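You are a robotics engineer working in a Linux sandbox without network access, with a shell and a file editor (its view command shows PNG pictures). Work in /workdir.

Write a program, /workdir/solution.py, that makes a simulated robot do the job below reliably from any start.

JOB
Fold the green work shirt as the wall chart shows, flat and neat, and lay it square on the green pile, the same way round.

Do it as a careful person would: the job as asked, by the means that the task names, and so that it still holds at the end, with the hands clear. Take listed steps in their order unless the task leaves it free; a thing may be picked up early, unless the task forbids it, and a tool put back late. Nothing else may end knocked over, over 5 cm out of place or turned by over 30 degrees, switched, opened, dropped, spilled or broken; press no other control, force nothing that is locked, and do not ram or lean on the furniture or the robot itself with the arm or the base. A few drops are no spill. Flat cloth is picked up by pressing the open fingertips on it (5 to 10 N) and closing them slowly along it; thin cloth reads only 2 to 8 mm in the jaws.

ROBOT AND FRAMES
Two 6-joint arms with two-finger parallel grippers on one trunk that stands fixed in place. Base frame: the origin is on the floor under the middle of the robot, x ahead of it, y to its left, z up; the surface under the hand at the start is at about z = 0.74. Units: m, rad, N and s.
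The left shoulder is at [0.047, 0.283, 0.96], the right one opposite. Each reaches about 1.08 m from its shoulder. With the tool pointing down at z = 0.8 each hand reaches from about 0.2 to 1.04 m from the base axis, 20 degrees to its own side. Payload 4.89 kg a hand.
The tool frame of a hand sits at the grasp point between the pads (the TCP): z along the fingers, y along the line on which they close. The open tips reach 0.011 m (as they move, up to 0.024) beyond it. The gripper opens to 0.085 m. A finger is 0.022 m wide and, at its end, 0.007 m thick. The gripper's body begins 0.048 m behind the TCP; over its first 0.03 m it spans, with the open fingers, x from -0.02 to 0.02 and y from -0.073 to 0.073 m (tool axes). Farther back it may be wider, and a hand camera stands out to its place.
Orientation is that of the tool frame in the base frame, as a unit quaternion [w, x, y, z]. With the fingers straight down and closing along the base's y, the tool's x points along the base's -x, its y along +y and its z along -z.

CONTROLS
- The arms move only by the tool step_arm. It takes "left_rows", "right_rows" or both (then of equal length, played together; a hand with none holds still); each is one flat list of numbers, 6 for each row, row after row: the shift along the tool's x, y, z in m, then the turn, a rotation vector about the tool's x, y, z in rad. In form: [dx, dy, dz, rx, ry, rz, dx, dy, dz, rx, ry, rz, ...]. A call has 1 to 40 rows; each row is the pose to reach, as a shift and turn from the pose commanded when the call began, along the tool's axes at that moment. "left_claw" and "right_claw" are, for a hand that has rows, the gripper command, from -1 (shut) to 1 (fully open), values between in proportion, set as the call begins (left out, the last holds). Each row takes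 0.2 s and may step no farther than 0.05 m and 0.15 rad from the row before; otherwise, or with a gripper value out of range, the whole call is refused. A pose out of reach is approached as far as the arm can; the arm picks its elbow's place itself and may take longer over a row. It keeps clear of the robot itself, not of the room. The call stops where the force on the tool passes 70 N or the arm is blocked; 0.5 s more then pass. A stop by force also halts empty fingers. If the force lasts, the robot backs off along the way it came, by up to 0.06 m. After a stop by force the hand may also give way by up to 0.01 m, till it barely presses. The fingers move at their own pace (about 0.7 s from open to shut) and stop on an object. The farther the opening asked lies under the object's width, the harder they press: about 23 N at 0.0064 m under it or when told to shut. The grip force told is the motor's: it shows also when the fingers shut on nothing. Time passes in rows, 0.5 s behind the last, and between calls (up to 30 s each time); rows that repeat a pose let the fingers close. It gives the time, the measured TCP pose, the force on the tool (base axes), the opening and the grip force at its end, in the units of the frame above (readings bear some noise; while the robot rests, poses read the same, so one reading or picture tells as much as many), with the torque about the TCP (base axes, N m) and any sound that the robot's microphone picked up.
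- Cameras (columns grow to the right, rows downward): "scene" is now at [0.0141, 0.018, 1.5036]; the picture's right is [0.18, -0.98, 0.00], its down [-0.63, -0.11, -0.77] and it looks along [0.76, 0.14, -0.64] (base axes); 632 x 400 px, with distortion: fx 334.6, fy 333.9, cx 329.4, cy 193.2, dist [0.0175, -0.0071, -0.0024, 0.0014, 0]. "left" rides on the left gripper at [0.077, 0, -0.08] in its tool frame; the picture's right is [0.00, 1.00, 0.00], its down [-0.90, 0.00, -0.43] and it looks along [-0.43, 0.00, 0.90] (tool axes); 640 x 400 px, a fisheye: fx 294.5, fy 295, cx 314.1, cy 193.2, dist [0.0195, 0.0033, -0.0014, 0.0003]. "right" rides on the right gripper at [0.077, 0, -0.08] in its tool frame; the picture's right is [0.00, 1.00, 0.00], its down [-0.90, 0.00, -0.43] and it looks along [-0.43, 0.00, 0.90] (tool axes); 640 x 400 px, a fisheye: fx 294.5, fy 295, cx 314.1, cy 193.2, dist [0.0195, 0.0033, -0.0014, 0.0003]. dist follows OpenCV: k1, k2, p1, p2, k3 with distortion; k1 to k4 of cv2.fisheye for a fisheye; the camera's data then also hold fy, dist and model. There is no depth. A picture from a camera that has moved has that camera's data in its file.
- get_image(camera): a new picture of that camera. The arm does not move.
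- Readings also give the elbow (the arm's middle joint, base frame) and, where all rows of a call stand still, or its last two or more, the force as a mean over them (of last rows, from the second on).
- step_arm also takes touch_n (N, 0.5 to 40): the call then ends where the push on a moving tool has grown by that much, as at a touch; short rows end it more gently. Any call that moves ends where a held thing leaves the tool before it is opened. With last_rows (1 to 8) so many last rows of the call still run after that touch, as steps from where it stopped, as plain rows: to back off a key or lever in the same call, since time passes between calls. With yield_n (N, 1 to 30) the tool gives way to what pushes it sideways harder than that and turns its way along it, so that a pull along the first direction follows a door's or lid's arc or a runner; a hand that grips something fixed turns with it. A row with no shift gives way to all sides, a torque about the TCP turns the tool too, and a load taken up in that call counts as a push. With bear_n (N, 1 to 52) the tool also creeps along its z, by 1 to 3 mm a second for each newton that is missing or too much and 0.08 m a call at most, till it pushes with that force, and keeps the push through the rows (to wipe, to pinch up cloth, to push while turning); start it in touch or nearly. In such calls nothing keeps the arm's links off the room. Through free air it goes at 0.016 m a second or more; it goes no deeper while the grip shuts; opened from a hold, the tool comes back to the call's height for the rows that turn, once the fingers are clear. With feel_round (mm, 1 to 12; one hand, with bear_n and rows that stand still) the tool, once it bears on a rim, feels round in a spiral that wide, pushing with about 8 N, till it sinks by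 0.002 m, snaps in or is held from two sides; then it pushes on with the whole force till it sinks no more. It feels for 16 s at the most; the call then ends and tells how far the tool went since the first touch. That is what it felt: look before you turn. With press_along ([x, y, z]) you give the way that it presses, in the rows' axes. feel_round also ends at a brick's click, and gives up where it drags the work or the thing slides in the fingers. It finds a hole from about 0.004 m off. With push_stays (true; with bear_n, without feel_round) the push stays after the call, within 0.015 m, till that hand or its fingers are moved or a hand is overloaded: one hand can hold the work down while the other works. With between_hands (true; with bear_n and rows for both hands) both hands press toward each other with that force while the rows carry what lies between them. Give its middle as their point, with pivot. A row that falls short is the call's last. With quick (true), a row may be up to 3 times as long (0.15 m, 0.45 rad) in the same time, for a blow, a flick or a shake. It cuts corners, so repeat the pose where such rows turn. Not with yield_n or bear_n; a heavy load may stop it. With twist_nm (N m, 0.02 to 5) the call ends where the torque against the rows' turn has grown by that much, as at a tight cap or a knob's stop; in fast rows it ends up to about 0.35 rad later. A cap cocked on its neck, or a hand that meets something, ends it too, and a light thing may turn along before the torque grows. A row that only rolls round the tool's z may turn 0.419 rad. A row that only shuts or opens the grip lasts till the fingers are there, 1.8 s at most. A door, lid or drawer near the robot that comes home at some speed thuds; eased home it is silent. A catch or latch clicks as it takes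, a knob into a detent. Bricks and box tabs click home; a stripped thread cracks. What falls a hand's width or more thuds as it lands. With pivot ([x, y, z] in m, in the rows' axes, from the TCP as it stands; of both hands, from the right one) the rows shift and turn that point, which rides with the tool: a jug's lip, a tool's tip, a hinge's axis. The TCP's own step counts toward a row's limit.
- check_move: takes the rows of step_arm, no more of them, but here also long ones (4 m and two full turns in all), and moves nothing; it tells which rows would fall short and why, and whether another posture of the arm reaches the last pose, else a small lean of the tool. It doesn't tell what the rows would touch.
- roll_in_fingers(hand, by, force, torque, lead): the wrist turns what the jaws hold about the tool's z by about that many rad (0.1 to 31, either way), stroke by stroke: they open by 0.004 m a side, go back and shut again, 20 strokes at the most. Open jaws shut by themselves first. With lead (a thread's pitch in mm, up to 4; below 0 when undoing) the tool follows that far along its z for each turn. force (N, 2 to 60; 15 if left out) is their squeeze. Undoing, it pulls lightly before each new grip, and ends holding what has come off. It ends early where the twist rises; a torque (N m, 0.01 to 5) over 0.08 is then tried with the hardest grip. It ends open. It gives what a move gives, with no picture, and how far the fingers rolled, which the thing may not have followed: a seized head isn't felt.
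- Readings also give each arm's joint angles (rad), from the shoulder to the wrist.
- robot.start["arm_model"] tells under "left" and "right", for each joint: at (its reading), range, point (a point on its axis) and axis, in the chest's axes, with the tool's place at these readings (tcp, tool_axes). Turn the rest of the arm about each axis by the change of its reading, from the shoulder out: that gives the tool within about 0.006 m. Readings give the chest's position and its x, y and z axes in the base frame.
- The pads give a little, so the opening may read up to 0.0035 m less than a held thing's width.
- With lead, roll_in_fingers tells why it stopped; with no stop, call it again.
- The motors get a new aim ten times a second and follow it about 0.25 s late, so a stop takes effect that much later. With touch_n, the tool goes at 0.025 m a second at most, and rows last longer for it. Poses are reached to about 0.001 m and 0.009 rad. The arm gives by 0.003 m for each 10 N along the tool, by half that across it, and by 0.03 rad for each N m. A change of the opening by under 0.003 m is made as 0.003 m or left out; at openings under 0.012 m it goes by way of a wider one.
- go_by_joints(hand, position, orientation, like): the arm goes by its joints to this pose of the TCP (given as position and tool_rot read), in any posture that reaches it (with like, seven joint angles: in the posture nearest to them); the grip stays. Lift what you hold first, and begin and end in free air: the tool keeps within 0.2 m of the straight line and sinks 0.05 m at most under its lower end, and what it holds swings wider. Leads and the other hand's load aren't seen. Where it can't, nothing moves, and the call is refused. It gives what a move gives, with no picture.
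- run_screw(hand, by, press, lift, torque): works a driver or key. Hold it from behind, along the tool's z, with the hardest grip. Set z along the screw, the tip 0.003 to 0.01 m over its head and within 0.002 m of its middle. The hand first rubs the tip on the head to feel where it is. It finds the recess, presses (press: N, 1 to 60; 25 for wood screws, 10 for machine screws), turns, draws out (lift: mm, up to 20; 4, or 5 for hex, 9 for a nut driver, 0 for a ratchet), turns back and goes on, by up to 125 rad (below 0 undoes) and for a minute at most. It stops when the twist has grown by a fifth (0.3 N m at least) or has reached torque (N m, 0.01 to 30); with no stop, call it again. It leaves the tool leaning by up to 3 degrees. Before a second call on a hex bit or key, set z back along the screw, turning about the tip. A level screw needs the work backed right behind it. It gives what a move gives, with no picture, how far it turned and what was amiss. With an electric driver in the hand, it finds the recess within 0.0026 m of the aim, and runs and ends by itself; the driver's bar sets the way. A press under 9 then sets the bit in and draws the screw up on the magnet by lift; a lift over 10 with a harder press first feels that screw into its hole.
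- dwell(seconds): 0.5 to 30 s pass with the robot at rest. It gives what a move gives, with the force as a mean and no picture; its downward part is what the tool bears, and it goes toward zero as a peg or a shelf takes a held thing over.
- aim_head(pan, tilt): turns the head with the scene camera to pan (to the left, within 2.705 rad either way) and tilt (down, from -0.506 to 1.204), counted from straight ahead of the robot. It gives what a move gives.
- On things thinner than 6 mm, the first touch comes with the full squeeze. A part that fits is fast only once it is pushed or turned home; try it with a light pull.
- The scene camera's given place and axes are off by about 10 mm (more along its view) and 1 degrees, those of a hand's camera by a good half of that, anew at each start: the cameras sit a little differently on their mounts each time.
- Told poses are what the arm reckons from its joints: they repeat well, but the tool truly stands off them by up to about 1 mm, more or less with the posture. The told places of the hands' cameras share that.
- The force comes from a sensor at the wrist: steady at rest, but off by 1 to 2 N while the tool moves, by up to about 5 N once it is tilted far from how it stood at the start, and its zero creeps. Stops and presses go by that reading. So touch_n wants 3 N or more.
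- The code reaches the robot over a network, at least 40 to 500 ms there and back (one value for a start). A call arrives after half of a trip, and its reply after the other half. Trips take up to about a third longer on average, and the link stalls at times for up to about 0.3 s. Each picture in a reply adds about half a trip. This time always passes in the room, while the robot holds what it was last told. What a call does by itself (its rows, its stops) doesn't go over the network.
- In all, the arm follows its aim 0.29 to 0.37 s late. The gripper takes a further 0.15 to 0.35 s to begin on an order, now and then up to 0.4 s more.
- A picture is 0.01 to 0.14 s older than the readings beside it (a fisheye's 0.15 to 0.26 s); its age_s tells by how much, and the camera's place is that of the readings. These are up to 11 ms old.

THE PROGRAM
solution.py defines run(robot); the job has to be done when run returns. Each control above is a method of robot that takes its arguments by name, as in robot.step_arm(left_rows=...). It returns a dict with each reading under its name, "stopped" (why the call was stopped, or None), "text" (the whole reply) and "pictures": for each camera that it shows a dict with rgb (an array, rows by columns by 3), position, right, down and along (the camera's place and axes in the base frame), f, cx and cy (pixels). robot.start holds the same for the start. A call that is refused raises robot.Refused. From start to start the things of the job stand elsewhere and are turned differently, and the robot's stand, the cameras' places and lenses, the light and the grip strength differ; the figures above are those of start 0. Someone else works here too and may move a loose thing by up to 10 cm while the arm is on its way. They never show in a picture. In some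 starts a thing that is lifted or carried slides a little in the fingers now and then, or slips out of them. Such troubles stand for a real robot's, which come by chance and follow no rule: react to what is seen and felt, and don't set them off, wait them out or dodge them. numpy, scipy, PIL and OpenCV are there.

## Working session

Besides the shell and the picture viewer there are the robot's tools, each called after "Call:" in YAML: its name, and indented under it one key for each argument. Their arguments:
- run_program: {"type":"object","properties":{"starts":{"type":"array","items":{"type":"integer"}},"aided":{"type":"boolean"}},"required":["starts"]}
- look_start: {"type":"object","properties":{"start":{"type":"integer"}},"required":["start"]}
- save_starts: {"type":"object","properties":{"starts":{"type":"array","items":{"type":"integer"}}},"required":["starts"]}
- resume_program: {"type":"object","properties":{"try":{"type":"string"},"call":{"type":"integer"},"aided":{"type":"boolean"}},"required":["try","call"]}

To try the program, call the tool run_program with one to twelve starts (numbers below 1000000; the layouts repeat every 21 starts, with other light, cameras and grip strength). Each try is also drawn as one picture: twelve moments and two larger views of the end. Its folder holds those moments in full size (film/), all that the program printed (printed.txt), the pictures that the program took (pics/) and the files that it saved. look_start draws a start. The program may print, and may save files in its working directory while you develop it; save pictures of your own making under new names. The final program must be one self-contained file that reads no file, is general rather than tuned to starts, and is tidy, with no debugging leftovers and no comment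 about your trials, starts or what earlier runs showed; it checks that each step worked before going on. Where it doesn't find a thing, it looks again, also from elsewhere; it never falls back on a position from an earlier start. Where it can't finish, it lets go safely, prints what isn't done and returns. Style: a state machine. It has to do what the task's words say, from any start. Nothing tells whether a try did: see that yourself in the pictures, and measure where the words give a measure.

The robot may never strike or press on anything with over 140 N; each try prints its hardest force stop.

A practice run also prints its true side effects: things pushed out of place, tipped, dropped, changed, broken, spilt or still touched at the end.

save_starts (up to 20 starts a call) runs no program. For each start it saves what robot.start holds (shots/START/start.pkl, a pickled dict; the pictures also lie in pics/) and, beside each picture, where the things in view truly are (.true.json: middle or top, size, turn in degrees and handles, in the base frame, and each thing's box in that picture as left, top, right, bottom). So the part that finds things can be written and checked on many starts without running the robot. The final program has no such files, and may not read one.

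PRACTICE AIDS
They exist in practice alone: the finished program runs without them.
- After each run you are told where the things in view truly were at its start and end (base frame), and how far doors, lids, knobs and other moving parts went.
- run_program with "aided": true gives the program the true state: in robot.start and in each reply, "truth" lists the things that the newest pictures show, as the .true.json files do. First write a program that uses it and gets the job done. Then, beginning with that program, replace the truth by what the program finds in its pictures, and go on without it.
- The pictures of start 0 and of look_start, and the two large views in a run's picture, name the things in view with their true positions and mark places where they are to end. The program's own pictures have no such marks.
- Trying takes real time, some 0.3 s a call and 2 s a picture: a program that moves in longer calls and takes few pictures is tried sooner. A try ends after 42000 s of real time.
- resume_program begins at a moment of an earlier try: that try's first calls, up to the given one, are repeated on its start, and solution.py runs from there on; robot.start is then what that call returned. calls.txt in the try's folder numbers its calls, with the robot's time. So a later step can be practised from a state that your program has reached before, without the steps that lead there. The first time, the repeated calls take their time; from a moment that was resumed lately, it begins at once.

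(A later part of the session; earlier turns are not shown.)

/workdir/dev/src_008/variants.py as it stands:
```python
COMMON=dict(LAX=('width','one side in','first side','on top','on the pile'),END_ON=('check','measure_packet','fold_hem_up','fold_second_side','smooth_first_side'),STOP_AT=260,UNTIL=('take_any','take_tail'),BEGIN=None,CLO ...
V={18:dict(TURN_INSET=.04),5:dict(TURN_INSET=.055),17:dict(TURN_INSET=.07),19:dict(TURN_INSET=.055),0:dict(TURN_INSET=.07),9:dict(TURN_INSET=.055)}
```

```bash
cd /workdir; cat src/s3_motion.py
```

```text
# ---------------------------------------------------------------- motion

PINCH_OPENING, FULL_OPENING = 0.045, 0.085
CLOTH_STIFFNESS = 150.0
LEANS = np.array([(0.0, 0.0)] + [size * heading(a) for size in np.arange(0.12, 1.5, 0.12)
                                 for a in np.linspace(0, 2 * np.pi, 8 + 2 * int(size * 14), endpoint=False)])


class Aim:
    """Where the fingertips go, the hand's yaw, the lean wished for, and whether it must be kept along the jaws."""

    def __init__(self, position, yaw, lean=(0.0, 0.0), level=False):
        self.position, self.yaw, self.lean, self.level = np.asarray(position, float), yaw, vec(*lean), level

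    def turned(self, angle):
        return Aim(self.position, self.yaw + angle, self.lean, self.level)

    def shifted(self, x, y, z):
        return Aim(self.position + [x, y, z], self.yaw, self.lean, self.level)


def as_stops(paths):
    return [dict(zip(paths, aims)) for aims in zip(*paths.values())]


class Arms:
    """Plans and plays the moves of both arms, clear of the room and of each other.

    A stop is a dict with an Aim for each hand that moves. While a hand holds cloth, the half turns
    chosen at its pinch are added to the yaw of its aims.
    """

    def __init__(self, robot, room):
        self.robot, self.room, self.state = robot, room, dict(robot.start)
        self.position, self.lean = {}, {}
        self.yaw, self.half_turns = dict.fromkeys(HANDS, 0.0), dict.fromkeys(HANDS, 0.0)
        self.shut, self.strokes, self.misses = set(), {}, 0
        for hand in HANDS:
            self.read_pose(hand, with_turn=True)

    def measured(self, hand):
        w, x, y, z = self.state[hand + '_tool_rot']
        frame = Rotation.from_quat([x, y, z, w]).as_matrix()
        return self.state[hand + '_position'] + FINGERTIP * frame[:, 2], frame

    def read_pose(self, hand, with_turn=False):
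        self.position[hand], frame = self.measured(hand)
        if with_turn:
            lean = self.lean[hand] = unit(frame[:2, 2]) * np.arccos(np.clip(-frame[2, 2], -1, 1))
            self.yaw[hand] += wrap(angle_of(-(turn([-lean[1], lean[0], 0]) @ frame)[:, 0]) - self.yaw[hand])

    def frame(self, hand):
        return tool_frame(self.yaw[hand], self.lean[hand])

    def place(self, hand):
        return self.position[hand][:2]

    def height(self, hand):
        return self.position[hand][2] - TABLE

    def here(self, hand):
        return Aim(self.position[hand], self.yaw[hand] - self.half_turns[hand], self.lean[hand])

    def holds(self, hand):
        return hand in self.shut and 0.0006 < self.state[hand + '_gripper_width'] < 0.03

    def balls(self, hand):
        return arm_shape(hand, self.position[hand], self.frame(hand)[None])[0][0]

    def best_lean(self, hand, aim, others=None, previous=None):
        """The lean that suits an aim best: (lean, the arm's balls, shortfall in m, cost)."""
        if aim.level:
            closing = left_of(heading(aim.yaw))
            leans = np.arange(-1.0, 1.01, 0.05)[:, None] * heading(aim.yaw) + (aim.lean @ closing) * closing
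        else:
            leans = np.vstack([LEANS, aim.lean])
        balls, stretch, sideways, roll = arm_shape(hand, aim.position, tool_frame(aim.yaw, leans))
        gap = (self.room.clearance(balls[:, 2:-1]) - BALL_RADII[2:-1]).min(1)
        roll += 2 * np.pi * np.round((angle_of(aim.position - arm_base(hand)) - aim.yaw - roll) / (2 * np.pi))
        short = np.maximum(stretch - STRETCH, 0) * 3 + np.maximum(0.19 - stretch, 0) + np.maximum(-gap, 0)
        short += np.maximum(0.17 - np.linalg.norm(balls[:, HUB_BALL, :2] - arm_base(hand)[:2], axis=1), 0)
        short += 0.2 * np.maximum(abs(sideways) - 0.88, 0) + 0.1 * np.maximum(abs(roll) - 2.98, 0)
        crowding = np.maximum(0.015 - gap, 0)
        if others is not None:
            squares = (balls ** 2).sum(2)[:, :, None] + (others ** 2).sum(1) - 2 * balls @ others.T
            apart = (np.sqrt(np.maximum(squares, 0)) - BALL_RADII[:, None] - BALL_RADII).min((1, 2))
            short += np.maximum(0.015 - apart, 0)
            crowding += 0.5 * np.maximum(0.05 - apart, 0)
        cost = 200 * short + 12 * crowding + 8 * np.maximum(stretch - 0.78, 0) + ((leans - aim.lean) ** 2).sum(1)
        if previous is not None:
            cost += 0.3 * ((leans - previous) ** 2).sum(1)
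        best = np.argmin(cost)
        return leans[best], balls[best], short[best], cost[best]

    def settle(self, stop, previous=None):
        """Leans for the hands at one stop: (leans, shortfall, cost)."""
        balls = {hand: None if hand in stop else self.balls(hand) for hand in HANDS}
        found = {}
        for hand in (list(stop) * 2)[:2 * len(stop) - 1]:
            found[hand] = self.best_lean(hand, stop[hand], balls[OTHER[hand]], previous and previous[hand])
            balls[hand] = found[hand][1]
        return ({hand: f[0] for hand, f in found.items()},
                sum(f[2] for f in found.values()), sum(f[3] for f in found.values()))

    def choose_half_turns(self, stops):
        """Half a turn makes no difference to a pinch: (cost, shortfall at the pinch, half turns that suit best)."""
        choices, weights = [], vec(4.0, *[1.0] * (len(stops) - 1))
        for hand, first in stops[0].items():
            scored = []
            for extra in np.pi * np.arange(-3, 4):
                if abs(first.yaw + extra - angle_of(first.position - arm_base(hand))) < 3.3:
                    cost = weights @ [self.best_lean(hand, stop[hand].turned(extra))[3] for stop in stops]
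                    scored.append((cost + 0.04 * abs(first.yaw + extra - self.yaw[hand]), extra))
            choices.append(sorted(scored)[:2])
        results = []
        for choice in itertools.product(*choices):
            extras = {**self.half_turns, **{hand: extra for hand, (_, extra) in zip(stops[0], choice)}}
            settled = [self.settle({hand: aim.turned(extras[hand]) for hand, aim in stop.items()}) for stop in stops]
            turning = sum(abs(aim.yaw + extras[hand] - self.yaw[hand]) for hand, aim in stops[0].items())
            results.append((weights @ [s[2] for s in settled] + 0.04 * turning, settled[0][1], extras))
        return min(results, key=lambda result: result[0])

    def move(self, stops, speed=0.5, wait=0, rest=0, opening=None):
        """Take the hands through the stops together, with still rows before (wait) and after (rest)."""
        hands = list(stops[0])
        track = {hand: [(self.position[hand], self.yaw[hand], self.lean[hand])] * (1 + wait) for hand in hands}
        for stop in stops:
            stop = {hand: stop[hand].turned(self.half_turns[hand]) for hand in hands}
            begin = {hand: track[hand][-1] for hand in hands}
            legs = int(np.ceil(max(max(norm(stop[hand].position - begin[hand][0]) / 0.2,
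                                       abs(stop[hand].yaw - begin[hand][1]), 0.01) for hand in hands)))
            for leg in range(1, legs + 1):
                t = leg / legs
                now = {hand: Aim(begin[hand][0] * (1 - t) + aim.position * t, begin[hand][1] * (1 - t) + aim.yaw * t,
                                 aim.lean * t, aim.level and leg == legs) for hand, aim in stop.items()}
                last = {hand: track[hand][-1] for hand in hands}
                leans = self.settle(now, {hand: last[hand][2] for hand in hands})[0]
                ends = {hand: (now[hand].position, now[hand].yaw, leans[hand]) for hand in hands}
                rows = max(max(norm(ends[hand][0] - last[hand][0]) / (0.2 * speed),
                               np.hypot(ends[hand][1] - last[hand][1], norm(ends[hand][2] - last[hand][2])) / 0.33)
                           for hand in hands)
                rows = max(1, int(np.ceil(rows - 0.03)))
                for hand in hands:
                    track[hand] += [tuple(a + (b - a) * row / rows for a, b in zip(last[hand], ends[hand]))
                                    for row in range(1, rows + 1)]
        track = {hand: track[hand][1:] + track[hand][-1:] * rest for hand in hands}
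        for first in range(0, len(track[hands[0]]), 40):
            self.play({hand: poses[first:first + 40] for hand, poses in track.items()}, opening)
        if rest:
            for hand in hands:
                self.read_pose(hand)

    def play(self, track, opening=None, **feel):
        """One call: rows for a track of poses. With a stop by feel, the hands must not turn in it."""
        call = dict(feel)
        for hand, poses in track.items():
            start = self.frame(hand)
            origin = self.position[hand] - FINGERTIP * start[:, 2]
            frames = [tool_frame(yaw, lean) for _, yaw, lean in poses]
            rows = np.array([np.r_[start.T @ (pose[0] - FINGERTIP * frame[:, 2] - origin), turn_between(start, frame)]
                             for pose, frame in zip(poses, frames)])
            steps = np.diff(np.vstack([np.zeros(6), rows]), axis=0).reshape(-1, 2, 3)
            if (np.linalg.norm(steps, axis=2) > [0.049, 0.148]).any():
                call['quick'] = True
            call[hand + '_rows'] = rows.ravel().tolist()
            if hand in self.shut:
                call[hand + '_claw'] = -1.0
            elif opening:
                call[hand + '_claw'] = float(np.clip(opening / 0.0425 - 1, -1, 1))
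        self.state.update(self.robot.step_arm(**call))
        trouble = None if feel else self.state['stopped']
        if trouble and 'left the tool' in trouble and not self.shut:
            for hand in track:
                self.read_pose(hand, with_turn=True)
            return self.move([{hand: Aim(*poses[-1]) for hand, poses in track.items()}], 0.3, opening=opening)
        for hand, poses in track.items():
            self.position[hand], self.yaw[hand], self.lean[hand] = poses[-1]
            if not feel and not trouble and norm(self.measured(hand)[0] - self.position[hand]) > 0.025:
                trouble = f'the {hand} hand fell short of its aim'
        for hand in track:
            if feel or trouble:
                self.read_pose(hand, with_turn=bool(trouble))
        empty = [hand for hand in self.shut if not self.holds(hand) and not ('bear_n' in feel and hand in track)]
        if empty or trouble:
            raise Trouble(f'the {empty[0]} hand is empty' if empty else trouble)

    def within_reach(self, hand, aim):
        """The aim, turned a little if the hand cannot reach it as it is."""
        for twist in (0.0, 0.2, -0.2, 0.4, -0.4):
            if min(self.best_lean(hand, aim.turned(twist + extra))[2] for extra in np.pi * np.arange(-2, 3)) < 0.005:
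                return aim.turned(twist)
        return aim

    def pinch(self, spots, later=(), opening=PINCH_OPENING):
        """Press the open fingertips on the cloth at these aims and shut them; later are the stops to come."""
        spots = {hand: self.within_reach(hand, aim) for hand, aim in spots.items()}
        _, short, half_turns = self.choose_half_turns([spots, *later])
        if short > 0.02:
            raise Unlike('the cloth is out of reach')
        self.half_turns = half_turns
        self.move([{hand: aim.shifted(0, 0, rise) for hand, aim in spots.items()} for rise in (0.11, 0.03, 0.006, -0.002)],
                  speed=0.55, opening=opening)
        if min(self.state[hand + '_wrist_force'][2] for hand in spots) < 3.0:
            self.press(spots)
        self.shut.update(spots)
        self.press(spots)
        for hand in spots:
            if not 0.0018 < self.state[hand + '_gripper_width'] < 0.03:
                self.misses += 1
                raise Missed(f'the {hand} hand did not catch the cloth')
        self.misses = 0

    def press(self, hands, force=6.5):
        self.play({hand: [(self.position[hand], self.yaw[hand], self.lean[hand])] for hand in hands}, bear_n=force)

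    def pat(self, stops):
        """At each of these stops the open fingertips press the cloth flat."""
        for stop in stops:
            self.move(as_stops({hand: [self.here(hand).shifted(0, 0, 0.04), aim.shifted(0, 0, 0.04), aim]
                                for hand, aim in stop.items()}), 0.25, opening=PINCH_OPENING)
            self.press(stop, PAT_FORCE)

    def plan_stroke(self, *steps):
        """How both hands smooth the cloth when they let go: each step is a shift and the share of the lean that is left."""
        self.strokes = dict.fromkeys(HANDS, steps)

    def let_go(self, hands, then=()):
        """Open these hands, make the planned stroke or else draw back, lift them and go on to further stops."""
        self.shut.difference_update(hands)
        self.half_turns.update(dict.fromkeys(hands, 0.0))
        stops = as_stops({hand: [Aim(self.position[hand] + shift, self.yaw[hand], self.lean[hand] * share)
                                 for shift, share in self.strokes.pop(hand, [(-0.03 * self.frame(hand)[:, 2], 1.0)])]
                          for hand in hands})
        line = self.place(LEFT) - self.place(RIGHT)
        apart = unit(line) * np.clip(0.16 - norm(line) / 2, 0.0, 0.08)
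        self.move([*stops, {hand: aim.shifted(*(SIDE[hand] * apart), 0.09) for hand, aim in stops[-1].items()}, *then],
                  wait=3, rest=2 * bool(then), opening=PINCH_OPENING)

    def tension(self):
        """The pull between the hands (N) and their distance."""
        line = self.position[LEFT] - self.position[RIGHT]
        forces = vec(*self.state['right_wrist_force']) - self.state['left_wrist_force']
        return float(forces @ unit(line)) / 2, norm(line)

    def stretch(self, most):
        """Part the hands till the cloth between them is taut; gives the distance at which it barely is."""
        for _ in range(3):
            pull, distance = self.tension()
            if pull > 2.0 or distance > most - 0.004:
                break
            way = unit(self.position[LEFT] - self.position[RIGHT])
            steps = np.linspace(0, (most - distance) / 2, 6)[1:]
            self.play({hand: [(self.position[hand] + SIDE[hand] * step * way, self.yaw[hand], self.lean[hand])
                              for step in steps] for hand in HANDS}, touch_n=3.0)
        pull, distance = self.tension()
        return distance - max(pull - 1.2, 0.0) / CLOTH_STIFFNESS
```

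```bash
cd /workdir; sed -n 1,330p src/s4_states.py
```

```text
# ---------------------------------------------------------------- ways of the hands

QUARTER = np.pi / 2
CORNER_INSET, EDGE_INSET = 0.021, 0.018
LAY_SPEED = 0.25
NEAREST_X = 0.3


def vantage(hand, target, yaw=0.0, height=0.42):
    """An aim from which the hand's camera has a place in the middle of its clear field."""
    base, front = arm_base(hand)[:2], heading(yaw)
    place = base + unit(target - base) * np.clip(span(hand, target), 0.4, 0.76)
    ahead, aside = np.arctan(vec((target - place) @ front + 0.077, (target - place) @ left_of(front)) / (height + 0.1))
    return Aim(above(place, height), yaw, (ahead - 0.21) * front + aside / 2 * left_of(front))


class Hold:
    """Both hands on one edge of the cloth, the left one higher by rise. Its angle points from right to left."""

    def __init__(self, room, width, left_twist, right_twist, rise=0.0):
        self.room, self.width, self.twist = room, width, {LEFT: left_twist, RIGHT: right_twist}
        self.rise = {LEFT: rise, RIGHT: 0.0}

    def at(self, middle, height, angle=QUARTER, lean=(0.0, 0.0)):
        half = np.sqrt(self.width ** 2 - self.rise[LEFT] ** 2) / 2 * heading(angle)
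        places = {hand: middle + SIDE[hand] * half for hand in HANDS}
        return {hand: Aim(above(place, max(height + self.rise[hand], self.room.ground(place) + 0.022)),
                          angle + self.twist[hand], lean) for hand, place in places.items()}

    def lay(self, end, way, length, angle=QUARTER, floor=0.0, lean=0.0, drag=0.04, height=0.022):
        """Stops that lay a hanging sheet out along a way, trailing its lower edge by drag before it stays."""
        flat = length + 0.022 - height
        return [self.at(end - (flat + drag) * way, floor + length + 0.03, angle),
                self.at(end - (flat - 0.05) * way, floor + length - 0.03, angle),
                self.at(end - 0.4 * flat * way, floor + height + 0.44 * flat, angle),
                self.at(end - 0.05 * way, floor + height + 0.04, angle, -0.7 * lean * way),
                self.at(end, floor + height, angle, -lean * way)]


def fold_arc(room, grip, way, travel, end_height, lean):
    """Aims that carry a pinched edge over a fold, a given distance along a way."""
    aims = []
    for share in np.linspace(0, 1, 7)[1:]:
        place = grip.position[:2] + way * travel / 2 * (1 - np.cos(np.pi * share))
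        height = max(room.ground(place) + end_height, 0.38 * travel * np.sin(np.pi * share))
        aims.append(Aim(above(place, height), grip.yaw, -lean * way * share ** 1.5))
    return aims


# ---------------------------------------------------------------- the job

class Job:
    """The state machine. Each state is a method that returns the next one, or None when all is done."""

    def __init__(self, robot):
        self.robot, self.room, self.eyes = robot, Room(), Eyes(robot)
        self.arms = Arms(robot, self.room)
        self.shirt_at, self.packet, self.shoulders, self.pile_home = None, None, None, None
        self.keeper, self.slides, self.failures = LEFT, 0, 0
        self.done, self.after_return = False, None

    def run(self, state):
        while state:
            try:
                state = state()
            except (Trouble, Unlike, self.robot.Refused) as problem:
                print(f'{state.__name__}: {problem}')
                self.failures += 1
                state = self.recovery(state, problem)
        print('The shirt lies folded on the pile.' if self.done else 'Not done: the shirt does not lie folded on the pile.')
        if self.pile_is_away():
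            print('Not done: the pile is not back in its place.')

    # -- helpers

    def spot(self, point, inward, inset, height=0.003, near=0.0):
        """A pinch at an inset from a tip or an edge, closing across the way into the cloth; deeper after a miss."""
        return Aim(above(point + (inset + 0.005 * self.arms.misses) * inward, height),
                   near + wrap(angle_of(inward) - near), level=True)

    def hanging(self, top, kind):
        """The depths under a point at which the head's camera sees a kind of surface, one for each small patch."""
        view, window = self.eyes.view('scene'), cells((-0.12, 0.1), (0.12, top[2] - TABLE), 0.005)
        points = (top + np.dstack([0 * window[..., 0], window * [1, -1]])).astype('f4')
        return window[opened(cv2.remap(view.kinds, *view.pixels(points), cv2.INTER_NEAREST) == kind, 1), 1]

    def look(self, targets, inward=0.0):
        """Views of a place by each of these hands, turned inward by an angle; they first let go of what they hold."""
        stop = {hand: vantage(hand, vec(*target), -SIDE[hand] * inward) for hand, target in targets.items()}
        if any(hand in self.arms.shut or self.arms.height(hand) < 0.15 for hand in stop):
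            self.arms.let_go(list(stop), [stop])
        else:
            self.arms.half_turns.update(dict.fromkeys(stop, 0.0))
            self.arms.move([stop], rest=2, opening=PINCH_OPENING)
        return [self.eyes.view(hand) for hand in stop]

    def inspect(self):
        """The shirt's shape where it was last known to lie, seen by both hands."""
        shape = Shape(self.look({hand: self.shirt_at + [0.0, 0.17 * SIDE[hand]] for hand in HANDS}, QUARTER), self.room)
        self.shirt_at = shape.middle
        return shape

    def middle_of_strip(self):
        room = self.room
        return vec(max(room.front + 0.3, 0.55), np.clip(-0.06, room.right() + 0.17, room.left - 0.3))

    def hem_hold(self, width=0.42):
        return Hold(self.room, width, -0.75 * np.pi, -0.25 * np.pi)

    # -- states

    def survey(self):
        """Calibrate the hand cameras and find the table, the pile and the shirt."""
        room, views = self.room, [self.eyes.first[hand] for hand in HANDS]
        for aside in (0.0, -0.08, 0.08):
            for stop in ({LEFT: Aim((0.46, 0.24 + aside, 1.16), 0.0, (-0.22, 0.0)),
                          RIGHT: Aim((0.52, -0.3 + aside, 1.18), 0.0, (-0.05, -0.1))},
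                         {LEFT: Aim((0.6, 0.2 + aside, 1.12), -1.5),
                          RIGHT: Aim((0.6, -0.26 + aside, 1.12), 1.5, (0.0, -0.15))}):
                self.arms.move([stop], rest=3)
                views += [self.eyes.view(hand) for hand in HANDS]
            if calibrate(views, self.eyes.mounts) and find_room(views, room):
                room.pile = find_pile(views, cells((room.front, room.wall), (room.back, 0.3)))
            if room.pile:
                break
        else:
            raise Unlike('the pile is not in sight')
        find_clutter(views, room)
        self.shirt_at = Shape(views, room).middle
        self.robot.aim_head(pan=angle_of(self.middle_of_strip()), tilt=0.62)
        return self.take_heap

    def doubled_hold(self):
        """The hold in which the shirt hangs doubled, and the stop at which it is stretched."""
        hold = Hold(self.room, 0.5, -1.1 * np.pi, 0.0)
        return hold, hold.at(vec(max(self.room.front + 0.18, 0.46), self.middle_of_strip()[1] + 0.03), 0.54)

    def take_heap(self):
        """The right hand takes the chest by its print, and the left hand the hem corner farthest from it."""
        shape = self.inspect()
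        gear = shape.find_print(0.025)
        expect(gear is not None, 'the print does not show')
        tip, inward = shape.tip(lambda points: np.linalg.norm(points - gear.middle, axis=1), 0.03)
        away = unit(gear.middle - tip)
        rim = shape.tip(lambda points: points @ away)[0] - gear.middle
        chest = gear.middle + (rim / 2 if norm(rim) < 0.08 else 0.0)
        hang = self.doubled_hold()[1]
        self.arms.pinch({LEFT: self.spot(tip - TAB[1] * left_of(inward), heading(angle_of(inward) + TAB[2]), TAB[0], 0.004, near=-1.0),
                         RIGHT: self.spot(chest, -away, 0.0, 0.012, near=2.0)},
                        [hang, {**hang, LEFT: self.hem_hold().at(self.middle_of_strip(), 0.7)[LEFT]}], TAB[3])
        return self.lay_half_folded

    def lay_doubled(self, least):
        """Stretch the shirt between the hands and lay it down, what hangs lowest nearest to the robot."""
        arms, room, (hold, hang) = self.arms, self.room, self.doubled_hold()
        low = min(arms.height(hand) for hand in HANDS)
        arms.move([{hand: arms.here(hand).shifted(0, 0, max(low + 0.15 - arms.height(hand), 0)) for hand in HANDS},
                   hang], 0.4, rest=2)
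        hold.width = arms.stretch(0.82) - 0.005
        expect(hold.width > least, 'the hands do not hold the right places')
        y, height = (min(room.left - 0.09, 0.25), 0.022) if hold.width < 0.635 else (room.left + 0.03, 0.18)
        x = min(max(room.front + 0.08, 0.36) + 0.49 - height, farthest_x(LEFT, y, 1.0))
        arms.move(hold.lay(vec(x, y - hold.width / 2), vec(1.0, 0.0), 0.43, height=height), LAY_SPEED)

    def lay_half_folded(self):
        """Stretched from a hem corner to the chest or the collar, the shirt hangs with its other hem corner lowest."""
        self.lay_doubled(0.52)
        return self.take_second_corner

    def take_second_corner(self):
        arms, held = self.arms, self.arms.place(LEFT)
        shape = Shape(self.look({RIGHT: held + [arms.height(LEFT) - 0.32, -0.25]}), self.room)
        tip, inward = shape.tip(lambda points: points @ heading(0.9 * np.pi))
        expect(0.35 < norm(tip - held) + arms.height(LEFT) < 0.56, 'the second hem corner has not come out')
        arms.pinch({RIGHT: self.spot(tip, inward, CORNER_INSET)}, [self.hem_hold().at(self.middle_of_strip(), 0.7)])
        return self.hang_by_hem

    def hang_by_hem(self):
        """Hung by both hem corners the shirt falls open; it is then laid chest up, hem toward the robot."""
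        arms, hold, middle = self.arms, self.hem_hold(), self.middle_of_strip()
        line = arms.place(LEFT) - arms.place(RIGHT)
        between = (arms.place(LEFT) + arms.place(RIGHT)) / 2
        hold.width = min(hold.width, norm(line))
        lifted = hold.at((between + middle) / 2, 0.45, QUARTER + wrap(angle_of(line) - QUARTER) / 2)
        hold.width = 0.41
        arms.move([{hand: arms.here(hand).shifted(0, 0, 0.15) for hand in HANDS}, lifted, hold.at(middle, 0.76)], 0.4, rest=2)
        hold.width = arms.stretch(0.53)
        expect(0.4 < hold.width < 0.497, 'the hands do not hold the two hem corners')
        hold.width -= 0.005
        pale = self.hanging((arms.position[LEFT] + arms.position[RIGHT]) / 2, PALE)
        if (abs(pale - PRINT_AT - 0.02) < 0.1).sum() > 64:
            return self.swap_hands
        stops = hold.lay(vec(NEAREST_X, middle[1]), vec(-1.0, 0.0), COLLAR_AT, drag=0.06, height=0.14)
        arms.move(stops[:1], 0.35)
        arms.move(stops[1:], LAY_SPEED)
        return self.take_shoulder

    def side_hold(self, width=0.58):
        """The hold by a hem corner and its shoulder, and where the hands' middle ends laying the shirt."""
        end = vec(max(self.room.front + 0.08, 0.39), self.room.left - 0.04 - width / 2)
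        return Hold(self.room, width, -np.pi, 0.0, FIRST_RISE), end

    def take_shoulder(self):
        """The right hand moves from its corner to where the first side fold meets the shoulder."""
        arms, hem = self.arms, self.arms.place(LEFT)
        shape = Shape(self.look({RIGHT: hem + [0.46, -0.2]}), self.room)
        gear = shape.find_print(CLOTH_HEIGHT)
        expect(gear is not None, 'the chest does not show')
        up, left = vec(1.0, 0.0), vec(0.0, 1.0)
        collar = shape.tip(lambda points: points @ (up + 0.15 * left))[0]
        rim = shape.outline[shape.free & ((shape.outline - collar) @ left > 0.02)]
        rim = rim[abs(np.linalg.norm(rim - collar, axis=1) - COLLAR_TO_FOLD) < 0.003]
        expect(len(rim) and norm(collar - gear.middle - [COLLAR_AT - PRINT_AT, 0.07]) < 0.06,
               'the shoulder does not lie open')
        grip = self.spot(rim[np.argmax(rim @ up)], -up, EDGE_INSET, near=np.pi)
        hold, end = self.side_hold()
        stops = hold.lay(end, -up, 0.5)
        arms.pinch({RIGHT: grip}, [stops[0], stops[-1]])
        return self.lay_face_down

    def lay_face_down(self):
        """Hung by hem corner and shoulder, the shirt is laid chest down, and that side is folded in."""
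        arms, (hold, end) = self.arms, self.side_hold()
        line = arms.place(LEFT) - arms.place(RIGHT)
        between, angle = (arms.place(LEFT) + arms.place(RIGHT)) / 2, np.pi + wrap(angle_of(line) - np.pi)
        hold.width = min(norm(line), 0.57)
        goal = vec(self.middle_of_strip()[0] + 0.08, end[1] - 0.01)
        arms.move([hold.at(between + (goal - between) * share, height, angle + (QUARTER - angle) * share)
                   for share, height in ((0.0, 0.12), (0.25, 0.38), (0.6, 0.54), (1.0, 0.56))], 0.4, rest=2)
        hold, end = self.side_hold(arms.stretch(0.71) - 0.01)
        expect(0.57 < hold.width < 0.68, 'the hands do not hold hem corner and shoulder')
        across = vec(1.0, 0.0)
        stops = hold.lay(end, -across, 0.5, drag=0.02)
        for aim in (stop[LEFT] for stop in stops):
            aim.position[0] = min(aim.position[0], farthest_x(LEFT, aim.position[1], 1.0))
        shoulder, corner = stops[-1][RIGHT], stops[-1][LEFT]
        stops += [{RIGHT: shoulder, LEFT: Aim(above(corner.position[:2] + share * (FIRST_RISE + 0.01) * across, height),
                                              corner.yaw, -lean * across)}
                  for share, height, lean in ((0.65, 0.052, 0.4), (1.0, 0.022, 0.6))]
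        arms.move(stops[:1], 0.35)
        arms.move(stops[1:], LAY_SPEED)
        self.shirt_at = end + [0.2, -0.02]
        return self.smooth_first_side

    def measure_from_hem(self, shape):
        """For a shirt with its hem to the left: the near hem corner and the ways to the collar and across."""
        corner = shape.tip(lambda points: points @ vec(-1.0, 1.0))[0]
        point, up = shape.edge(corner, vec(0.0, -1.0), vec(-1.0, 0.0), 0.05, 0.5)
        across = left_of(up)
        hem = shape.profile(point, across, -up, 0.03, 0.25)
        expect(len(hem) >= 6, 'the hem is not in sight')
        return point - up * np.median(hem[:, 1]), up, across

    def smooth_first_side(self):
        """The left hand moves from the corner to the fold. Lifted by the fold, side and sleeve fall smooth."""
        arms, shoulder = self.arms, self.arms.place(RIGHT)
        shape = Shape(self.look({LEFT: self.shirt_at + [-0.05, 0.2]}, QUARTER), self.room)
        origin, up, across = self.measure_from_hem(shape)
        expect(0.3 < (shape.tip(lambda points: points @ (across - up))[0] - origin) @ across < 0.4,
               'the first side is not folded in')
        grip = self.spot(origin + 0.016 * up, across, 0.015).turned(-QUARTER)
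        hem = grip.position[:2]
        end = vec(min(hem[0], shoulder[0]) - 0.02, (hem[1] + shoulder[1]) / 2)
        stops = Hold(self.room, norm(hem - shoulder), -np.pi, 0.0).lay(end, vec(-1.0, 0.0), 0.24, lean=0.5, drag=0.025)
        arms.pinch({LEFT: grip}, [stops[0], stops[-1]])
        arms.move([{hand: arms.here(hand).shifted(0.03, 0, 0.05) for hand in HANDS}, *stops], LAY_SPEED)
        arms.plan_stroke((vec(-0.05, 0.0, 0.0), 1.0))
        return self.fold_second_side

    def fold_second_side(self):
        """The far hem corner and the far sleeve are carried over toward the robot."""
        shape = self.inspect()
        origin, up, across = self.measure_from_hem(shape)
        corner = shape.tip(lambda points: points @ (across - up))[0]
        sleeve = shape.tip(lambda points: points @ (across + 0.25 * up))
        expect(0.32 < (corner - origin) @ across < 0.4 and 0.41 < (sleeve[0] - origin) @ across < 0.56
               and not shape.find_print(CLOTH_HEIGHT), 'the shirt does not lie face down with one side in')
        grips = {LEFT: self.spot(corner + 0.014 * up, -across, 0.02, near=-np.pi).turned(QUARTER),
                 RIGHT: self.spot(*sleeve, 0.024, near=np.pi).turned(-QUARTER)}
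        stops = as_stops({hand: fold_arc(self.room, grip, -across,
                                         2 * ((grip.position[:2] - origin) @ across - STRIP_WIDTH) - SIDE_LOSS[hand], 0.024, 0.6)
                          for hand, grip in grips.items()})
        self.arms.pinch(grips, stops[2::3])
        self.arms.move(stops, LAY_SPEED)
        self.arms.plan_stroke((np.r_[-0.05 * across, 0.0], 1.0))
        self.shirt_at = origin + up * COLLAR_AT / 2 + across * STRIP_WIDTH / 2
        return self.fold_hem_up

    def fold_hem_up(self):
        """Both hem corners are carried over to the shoulders."""
        arms, shape = self.arms, self.inspect()
        origin, up, across = self.measure_from_hem(shape)
        widths = shape.profile(origin, up, across, 0.03, 0.45)[:, 1]
        expect(len(widths) >= 20 and np.percentile(abs(widths - STRIP_WIDTH), 90) < 0.035,
               'the sides are not folded to width')
        corners = [self.spot(shape.tip(lambda points: points @ (sign * across - up))[0] - sign * HEM_GRIP[0] * across,
                             up, HEM_GRIP[1], 0.005).turned(QUARTER) for sign in (-1, 1)]
        travel = HEM_END - 2 * np.mean([(grip.position[:2] - origin) @ up for grip in corners]) - HEM_LOSS
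        crowded = np.clip(self.room.right() + 0.06 - (origin + COLLAR_AT * up)[1], 0.0, 0.13)
        plans = []
        for grips in (dict(zip(HANDS, corners)), dict(zip(HANDS, corners[::-1]))):
            drag = max(crowded, *(1.15 * (span(hand, grip.position[:2] + travel * up) - 1.03) for hand, grip in grips.items()))
            rise, paths = 0.08 + 0.4 * drag, {}
            for hand, grip in grips.items():
                taut = grip.shifted(*(unit(grip.position[:2] - grips[OTHER[hand]].position[:2]) * HEM_SPREAD / 2), 0)
                drawn = taut.shifted(*(-drag * up), 0)
                paths[hand] = [taut.shifted(0, 0, 0.015), drawn.shifted(*(0.65 * rise ** 1.5 * up), rise),
                               *fold_arc(self.room, drawn, up, travel, HEM_H, HEM_LEAN)[1:]]
            stops = as_stops(paths)
            plans.append((arms.choose_half_turns([grips, *stops[-4::3]])[0] + 5 * drag, grips, stops, drag))
        _, grips, stops, drag = min(plans, key=lambda plan: plan[0])
        arms.pinch(grips, stops[-4::3], HEM_GRIP[2])
        arms.move(stops, LAY_SPEED)
        arms.plan_stroke((np.r_[0.06 * up, -0.012], 0.0))
        self.shirt_at = origin + up * (COLLAR_AT - FOLDED_LENGTH / 2 - drag) + across * STRIP_WIDTH / 2
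        return self.measure_packet

    def find_pile_again(self, views):
        """The pile may have been moved; keep the newer sight of it if it is a clear one."""
        pile = self.room.pile
        gear = find_print(views, cells(pile.middle - 0.22, pile.middle + 0.22), pile.gear.height)
        if gear and gear.spin is not None:
            self.room.pile = pile.following(gear)

    def measure_packet(self):
        """Find the packet by its folded edge, and see whether both hands can lay it on the pile."""
        room = self.room
        views = self.look({LEFT: self.shirt_at + [0.0, 0.12],
```

```bash
cd /workdir; sed -n 330,640p src/s4_states.py; cat src/variants.py
```

```text
        views = self.look({LEFT: self.shirt_at + [0.0, 0.12],
                           RIGHT: (self.shirt_at + [0.0, -0.25] + room.pile.middle) / 2}, QUARTER)
        self.find_pile_again(views)
        shape = Shape(views, room)
        corner = shape.tip(lambda points: points @ vec(-1.0, 1.0))[0]
        point, across = shape.edge(corner, vec(1.0, 0.0), vec(0.0, 1.0), 0.03, 0.24)
        up = -left_of(across)
        sides = [shape.profile(point, up, sign * across, 0.02, 0.14)[:, 1] for sign in (-1, 1)]
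        expect(min(len(side) for side in sides) >= 5, 'the packet is not in sight')
        near, far = -np.median(sides[0]), np.median(sides[1])
        expect(abs(far - near - STRIP_WIDTH) < 0.035, 'the packet is not of the right width')
        self.shirt_at = point + across * (near + far) / 2 + up * FOLDED_LENGTH / 2
        self.packet = Box(self.shirt_at, angle_of(up), FOLDED_LENGTH, far - near)
        if self.lack_of_room() > 0.025:
            return self.make_room
        if norm(self.shift_into_reach()) > 0.025:
            return self.fetch_pile
        self.shoulders = {}
        for hand in HANDS:
            aside = self.packet.at(0.0, -SIDE[hand] * (self.packet.width / 2 - SH_INSET))
            rim = shape.profile(aside, across, up, -0.01, 0.011)[:, 1]
            expect(len(rim) and 0.12 < np.median(rim) < 0.19, 'the shoulders do not lie flat')
            self.shoulders[hand] = aside + np.median(rim) * up
        return self.turn_over

    def shift_into_reach(self):
        """How far the pile must be slid, first sideways and then toward the robot, for the left hand to reach over it."""
        room, pile = self.room, self.room.pile
        place, steps = pile.at(pile.length / 2, pile.width / 2 - 0.03), np.arange(0.0, 0.5, 0.005)
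        shift = vec(0.0, 0.0)
        for way, most in ((pile.across, room.left - 0.43 - room.right()),
                          (-pile.along, pile.middle[0] - pile.length / 2 - max(room.front - 0.09, 0.345))):
            if span(LEFT, place + shift) > 1.02:
                needed = next((step for step in steps if span(LEFT, place + shift + step * way) < 0.98), most)
                shift += max(min(needed, most), 0.0) * way
        return shift

    def lack_of_room(self):
        """How far the packet must go to the left to lie clear of the pile, once that is within reach."""
        pile_edge = self.room.right() + self.shift_into_reach()[1]
        corners = self.packet.corners()[:, 1]
        return min(pile_edge + 0.05 - corners.min(), self.room.left - 0.035 - corners.max())

    def folded_edge(self, inset):
        """Pinches across the packet's folded edge, at an inset from its sides, and the hold that they make."""
        packet = self.packet
        grips = {hand: self.spot(packet.at(-packet.length / 2, -SIDE[hand] * (packet.width / 2 - inset)), packet.along,
                                 0.012, 0.01, near=-QUARTER).turned(SIDE[hand] * QUARTER) for hand in HANDS}
        return grips, Hold(self.room, packet.width - 2 * inset, -np.pi, -2 * np.pi)

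    def make_room(self):
        """The packet is drawn to the left by its folded edge."""
        packet, (grips, hold) = self.packet, self.folded_edge(0.04)
        start, lack = packet.at(0.012 - packet.length / 2, 0.0), self.lack_of_room()
        stops = [hold.at(start, 0.03, packet.angle + 3 * QUARTER),
                 hold.at(start + [0.0, lack - 0.015], 0.024, np.pi, (0.0, -0.5))]
        self.arms.pinch(grips, stops[1:])
        self.arms.move(stops, 0.2)
        self.arms.plan_stroke((vec(0.0, 0.04, 0.008), 1.0))
        self.shirt_at = packet.middle + [0.0, lack]
        return self.measure_packet

    def slide_pile(self, shift, lean):
        """The right hand's open fingers push the pile square to one side, as far as the shift goes that way."""
        arms, pile = self.arms, self.room.pile
        expect(self.slides < 8, 'the pile does not go where it is pushed')
        self.slides += 1
        way, size = max(((sign * way, size) for way, size in ((pile.along, pile.length), (pile.across, pile.width))
                         for sign in (-1, 1)), key=lambda side: side[0] @ shift)
        touch, travel = pile.middle - (size / 2 + 0.011) * way, float(way @ shift)

        def at(distance, height):
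            return {RIGHT: Aim(above(touch + distance * way, height), angle_of(way), lean * way, level=True)}
        arms.move([{LEFT: vantage(LEFT, vec(0.55, 0.35), -QUARTER)}])
        _, short, arms.half_turns = arms.choose_half_turns([at(-0.02, -0.002), at(travel, -0.002)])
        expect(short < 0.02, 'the side of the pile is out of reach')
        arms.move([at(0.0, 0.16), at(-0.02, 0.07), at(-0.02, -0.002)], 0.35, opening=FULL_OPENING)
        self.room.pile = pile.following(Print(pile.gear.middle + travel * way, pile.gear.height, pile.gear.spin))
        arms.move([at(distance, -0.002) for distance in np.linspace(0, travel, 2 + int(travel / 0.06))], 0.1)
        arms.move([at(travel - 0.02, 0.004), at(travel - 0.03, 0.16)], 0.25)

    def fetch_pile(self):
        if self.pile_home is None:
            self.pile_home = self.room.pile.middle
        self.slide_pile(self.shift_into_reach(), 0.0)
        return self.measure_packet

    def turn_over(self):
        """Lifted by shoulders and hem together, the packet is laid on the pile chest up, its fold first."""
        arms, pile, packet = self.arms, self.room.pile, self.packet
        fold_to_shoulders = np.mean([packet.local(point)[0] for point in self.shoulders.values()]) + packet.length / 2
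        bite = np.clip(2 * fold_to_shoulders - HEM_TO_SHOULDER + SH_OVERLAP, 0.054, 0.072)
        grips = {hand: Aim(above(point - (bite - SH_FRONT) / 2 * packet.along, 0.005), packet.angle + QUARTER,
                           -0.1 * packet.along, level=True) for hand, point in self.shoulders.items()}
        line = grips[LEFT].position[:2] - grips[RIGHT].position[:2]
        hold, angle = Hold(self.room, norm(line) + TURN_SLACK, -np.pi, -np.pi), packet.angle + 3 * QUARTER
        start = grips[RIGHT].position[:2] + line / 2
        down = [hold.at(pile.at(TURN_END - back, 0.0), pile.gear.height + height, pile.angle + QUARTER, -lean * pile.along)
                for back, height, lean in TURN_PATH]
        over = start - 0.26 * packet.along
        lift = [hold.at(start - 0.03 * packet.along, 0.12, angle), hold.at(over, 0.39, angle),
                hold.at((over + pile.at(-0.18, 0.0)) / 2, 0.4, (angle + pile.angle + QUARTER) / 2), down[0]]
        arms.pinch(grips, [lift[1], down[0], down[-1]], bite + SH_FRONT)
        arms.move(lift, 0.3, rest=2)
        arms.move(down[1:], 0.2)
        arms.plan_stroke(*((np.r_[on * pile.along, -down], lean) for on, down, lean in TURN_STROKE))
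        return self.smooth_chest

    def smooth_chest(self):
        """The fold is springy where the sides lie doubled, so it is patted flat there."""
        pile = self.room.pile
        self.arms.let_go(HANDS)
        self.arms.pat([{hand: Aim(above(pile.at(along, aside * SIDE[hand]), pile.gear.height + 0.017),
                                  self.arms.yaw[hand], level=True) for hand in HANDS} for along, aside in PATS])
        return self.check

    def look_at_pile(self):
        middle = self.room.pile.middle
        return self.look({LEFT: middle + [-0.05, 0.3], RIGHT: middle})

    def check(self):
        """The print must lie flat and in the middle on top of the pile, and no cloth may hang out."""
        pile, views = self.room.pile, self.look_at_pile()
        grid = cells(pile.middle - 0.3, pile.middle + 0.3)
        gear = find_print(views, grid, pile.gear.height + 0.02)
        expect(gear and gear.spin is not None, 'the chest does not lie flat on top')
        out = footprint(views, grid, gear.height) & ~pile.covers(grid, 0.025)
        expect(abs(pile.local(gear.middle) - [-0.011, 0.0]).max() < 0.035 and out.sum() * CELL ** 2 < 0.001,
               'the shirt does not lie square on the pile')
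        pile.gear, self.done, self.after_return = gear, True, None
        return self.return_pile

    def pile_is_away(self):
        return self.pile_home is not None and norm(self.pile_home - self.room.pile.middle) > 0.025

    def return_pile(self):
        """If the pile has been slid, it goes back to its place."""
        if not self.pile_is_away():
            return self.after_return
        self.slide_pile(self.pile_home - self.room.pile.middle, 0.5)
        self.find_pile_again(self.look_at_pile())
        return self.return_pile

    # -- when something goes wrong

    def recovery(self, state, problem):
        """The state to go on with after a problem."""
        arms, held = self.arms, [hand for hand in HANDS if self.arms.holds(hand)]
        arms.strokes.clear()
        if state == self.survey or self.failures > MOST_FAILURES + 2:
            return None
        if self.failures > MOST_FAILURES or state == self.clear_up:
            return self.give_up
        if state in (self.make_room, self.fetch_pile, self.turn_over):
            state = self.measure_packet
        if state == self.smooth_chest:
            state = self.check
        if isinstance(problem, Missed) and arms.misses <= 2 or not isinstance(problem, Unlike) and not arms.shut and state in (
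                self.fold_second_side, self.fold_hem_up, self.measure_packet, self.check, self.return_pile):
            return state
        arms.misses = 0
        if state == self.return_pile:
            return None
        if arms.state['time'] > MOST_TIME:
            return self.give_up
        if state == self.check or self.pile_is_away():
            self.after_return = self.take_packet if state == self.check else self.take_any
            return self.clear_up
        if not held or state in (self.take_heap, self.take_any, self.take_second_corner):
            self.shirt_at = self.middle_of_strip()
            return self.take_any
        if RIGHT in held and state in (self.hang_by_hem, self.swap_hands, self.fold_hem_up):
            return self.hand_over
        if state != self.lay_diagonal or self.keeper not in held:
            self.keeper = held[0]
        return self.take_tail

    def aside(self, hand):
        """A stop that takes a hand out of the other's way."""
        return {hand: Aim(above((0.5, self.middle_of_strip()[1] + 0.42 * SIDE[hand]), 0.42), -SIDE[hand] * QUARTER)}

    def hang_from(self, hand):
        """The other hand lets go, and the shirt is hung from this one alone."""
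        arms, middle = self.arms, self.middle_of_strip()
        arms.let_go([OTHER[hand]], [self.aside(OTHER[hand])])
        arms.move([{hand: arms.here(hand).shifted(0, 0, max(0.3 - arms.height(hand), 0))}, self.hung(hand)], 0.4, rest=2)

    def hung(self, hand):
        return {hand: Aim(above(self.middle_of_strip() + [0.0, 0.04 * SIDE[hand]], 0.82), -SIDE[hand] * QUARTER)}

    def put_down(self, hand):
        """Lay the shirt down in the free strip, the held point at its near left."""
        self.hang_from(hand)
        middle = self.shirt_at = self.middle_of_strip()
        self.arms.move([{hand: Aim(above(middle + shift, height), -SIDE[hand] * QUARTER)}
                        for shift, height in (((0.15, -0.02), 0.75), ((0.1, 0.0), 0.3), ((-0.18, 0.1), 0.03))], LAY_SPEED)

    def hand_over(self):
        """The right hand lays its hem corner down for the left hand to take."""
        self.put_down(RIGHT)
        return self.take_any

    def take_any(self):
        """Begin afresh: the left hand takes the shirt by the tip that points its way."""
        shape, front = self.inspect(), self.room.front
        tip, inward = shape.tip(lambda points: points @ heading(0.87 * np.pi) - (points[:, 0] < max(front + 0.015, 0.25)), 0.03)
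        self.arms.move([self.aside(RIGHT)])
        self.arms.pinch({LEFT: self.spot(tip, inward, CORNER_INSET, 0.005, near=-1.0)},
                        [self.hung(LEFT), {LEFT: self.hem_hold().at(self.middle_of_strip(), 0.7)[LEFT]}])
        self.keeper = LEFT
        return self.take_tail

    def take_packet(self):
        """Begin afresh with a badly folded shirt that lies on or next to the pile."""
        chest = self.room.pile.at(0.04, 0.03)
        self.arms.move([self.aside(LEFT)])
        self.arms.pinch({RIGHT: self.spot(chest, vec(0.0, 1.0), 0.0, self.room.pile.gear.height + 0.012)}, [self.hung(RIGHT)])
        self.keeper = RIGHT
        return self.take_tail

    def take_tail(self):
        """What hangs lowest from one hand is a hem corner or a sleeve: it is trailed out on the table."""
        arms, hand = self.arms, self.keeper
        expect(arms.state['time'] < MOST_TIME, 'the shirt does not come open')
        self.hang_from(hand)
        length = self.hanging(arms.position[hand], GREEN).max(initial=0.4)
        start = vec(max(self.room.front + 0.04, 0.36), self.middle_of_strip()[1] - 0.04 * SIDE[hand])
        end = start + [0.34, 0.17 * SIDE[hand]]
        arms.move([{hand: Aim(above(start, min(length + 0.03, 0.8)), -SIDE[hand] * QUARTER)}], 0.35)
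        arms.move([{hand: Aim(above(end, length - 0.27), -SIDE[hand] * QUARTER)}], LAY_SPEED)
        return self.pinch_tail

    def pinch_tail(self):
        """The free hand takes the tail. After two rounds the hands hold a hem corner and the opposite sleeve."""
        arms, hand, kept = self.arms, OTHER[self.keeper], self.arms.place(self.keeper)
        way = unit(vec(-2.0, SIDE[hand]))
        tip, inward = Shape(self.look({hand: kept + 0.33 * way}), self.room).tip(lambda points: points @ way)
        long = arms.height(self.keeper) > 0.39
        arms.pinch({hand: self.spot(tip, inward, CORNER_INSET, 0.004, near=-SIDE[hand])},
                   [self.doubled_hold()[1] if long else self.hung(hand)])
        self.keeper = hand
        return self.lay_diagonal if long else self.take_tail

    def lay_diagonal(self):
        self.lay_doubled(0.68)
        return self.take_collar

    def take_collar(self):
        """With the diagonal laid down, the tip on the near right is the collar, if the left hand has the hem."""
        arms = self.arms
        shape = Shape(self.look({RIGHT: arms.place(LEFT) + [-0.22, -0.5]}), self.room)
        tip, inward = shape.tip(lambda points: points @ heading(-0.886 * np.pi))
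        arms.pinch({RIGHT: self.spot(tip, inward, CORNER_INSET, 0.004, near=1.0)}, [self.doubled_hold()[1]])
        return self.lay_half_folded

    def swap_hands(self):
        """The chest faces the robot: the hem is laid down lengthwise, so that the hands can change corners."""
        hold, middle = self.hem_hold(), self.middle_of_strip()
        self.shirt_at = middle = vec(max(self.room.front + 0.29, 0.56), middle[1])
        self.arms.move([hold.at(middle + [0.0, -0.05], 0.7, 0.0)], 0.3)
        self.arms.move([hold.at(middle + [0.0, aside], height, 0.0) for aside, height in ((-0.07, 0.24), (0.15, 0.03))], LAY_SPEED)
        return self.take_hem

    def take_hem(self):
        shape = self.inspect()
        self.arms.pinch({hand: self.spot(*shape.tip(lambda points: points @ vec(-0.6 * SIDE[hand], 1.0)), CORNER_INSET,
                                         near=-1.0 if hand == LEFT else 4.0) for hand in HANDS},
                        [self.hem_hold().at(self.middle_of_strip(), 0.7)])
        return self.hang_by_hem

    def clear_up(self):
        """Set down what is held and take the hands away."""
        for hand in HANDS:
            if self.arms.holds(hand) and self.arms.height(hand) > 0.1:
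                self.put_down(hand)
                break
        self.arms.let_go(HANDS)
        return self.return_pile

    def give_up(self):
        self.after_return = None
        return self.clear_up


TAB = (0.015, 0.008, -0.1, 0.036)
MOST_FAILURES, MOST_TIME = 6, 400
FIRST_RISE, STRIP_WIDTH, SIDE_LOSS, HEM_LOSS, HEM_LEAN = 0.068, 0.265, {LEFT: 0.005, RIGHT: 0.035}, 0.02, 0.75
HEM_GRIP, HEM_END, HEM_H, HEM_SPREAD = (0.028, 0.012, 0.04), 0.627, 0.032, 0.023
SH_INSET, SH_OVERLAP, SH_FRONT, HEM_TO_SHOULDER = 0.028, 0.024, 0.002, 0.664
TURN_PATH = ((0.345, 0.326, 0.0), (0.275, 0.28, 0.0), (0.183, 0.22, 0.1), (0.097, 0.15, 0.3), (0.035, 0.08, 0.55), (0.0, 0.036, 0.7))
TURN_SLACK, TURN_END, TURN_STROKE = 0.005, 0.116, ((0.07, 0.012, 0.0),)
PATS, PAT_FORCE = ((-0.03, 0.11), (-0.095, 0.118), (-0.12, 0.09), (-0.125, 0.118)), 10.0


def run(robot):
    job = Job(robot)
    job.run(job.survey)
COMMON=dict(LAX=('width','one side in','first side','on top','on the pile','shoulders do'),END_ON=('check','measure_packet','fold_hem_up','fold_second_side','smooth_first_side'),STOP_AT=300,UNTIL=('take_any','take_tail'),BEGIN=None,SCAN=True,CLOSE=(),FORCE=None,SEE=('turn_over',))
B=dict(TURN_STROKE=((0.02,0.012,0.3),(0.09,0.015,0.0)))
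P=dict(PATS=((-0.125,0.11),(-0.1,0.11)))
V={22:{},23:B,30:{},32:{**B,**P},35:B,26:P,28:{**B,**P},31:{},21:B,34:{},36:P,39:B}
```

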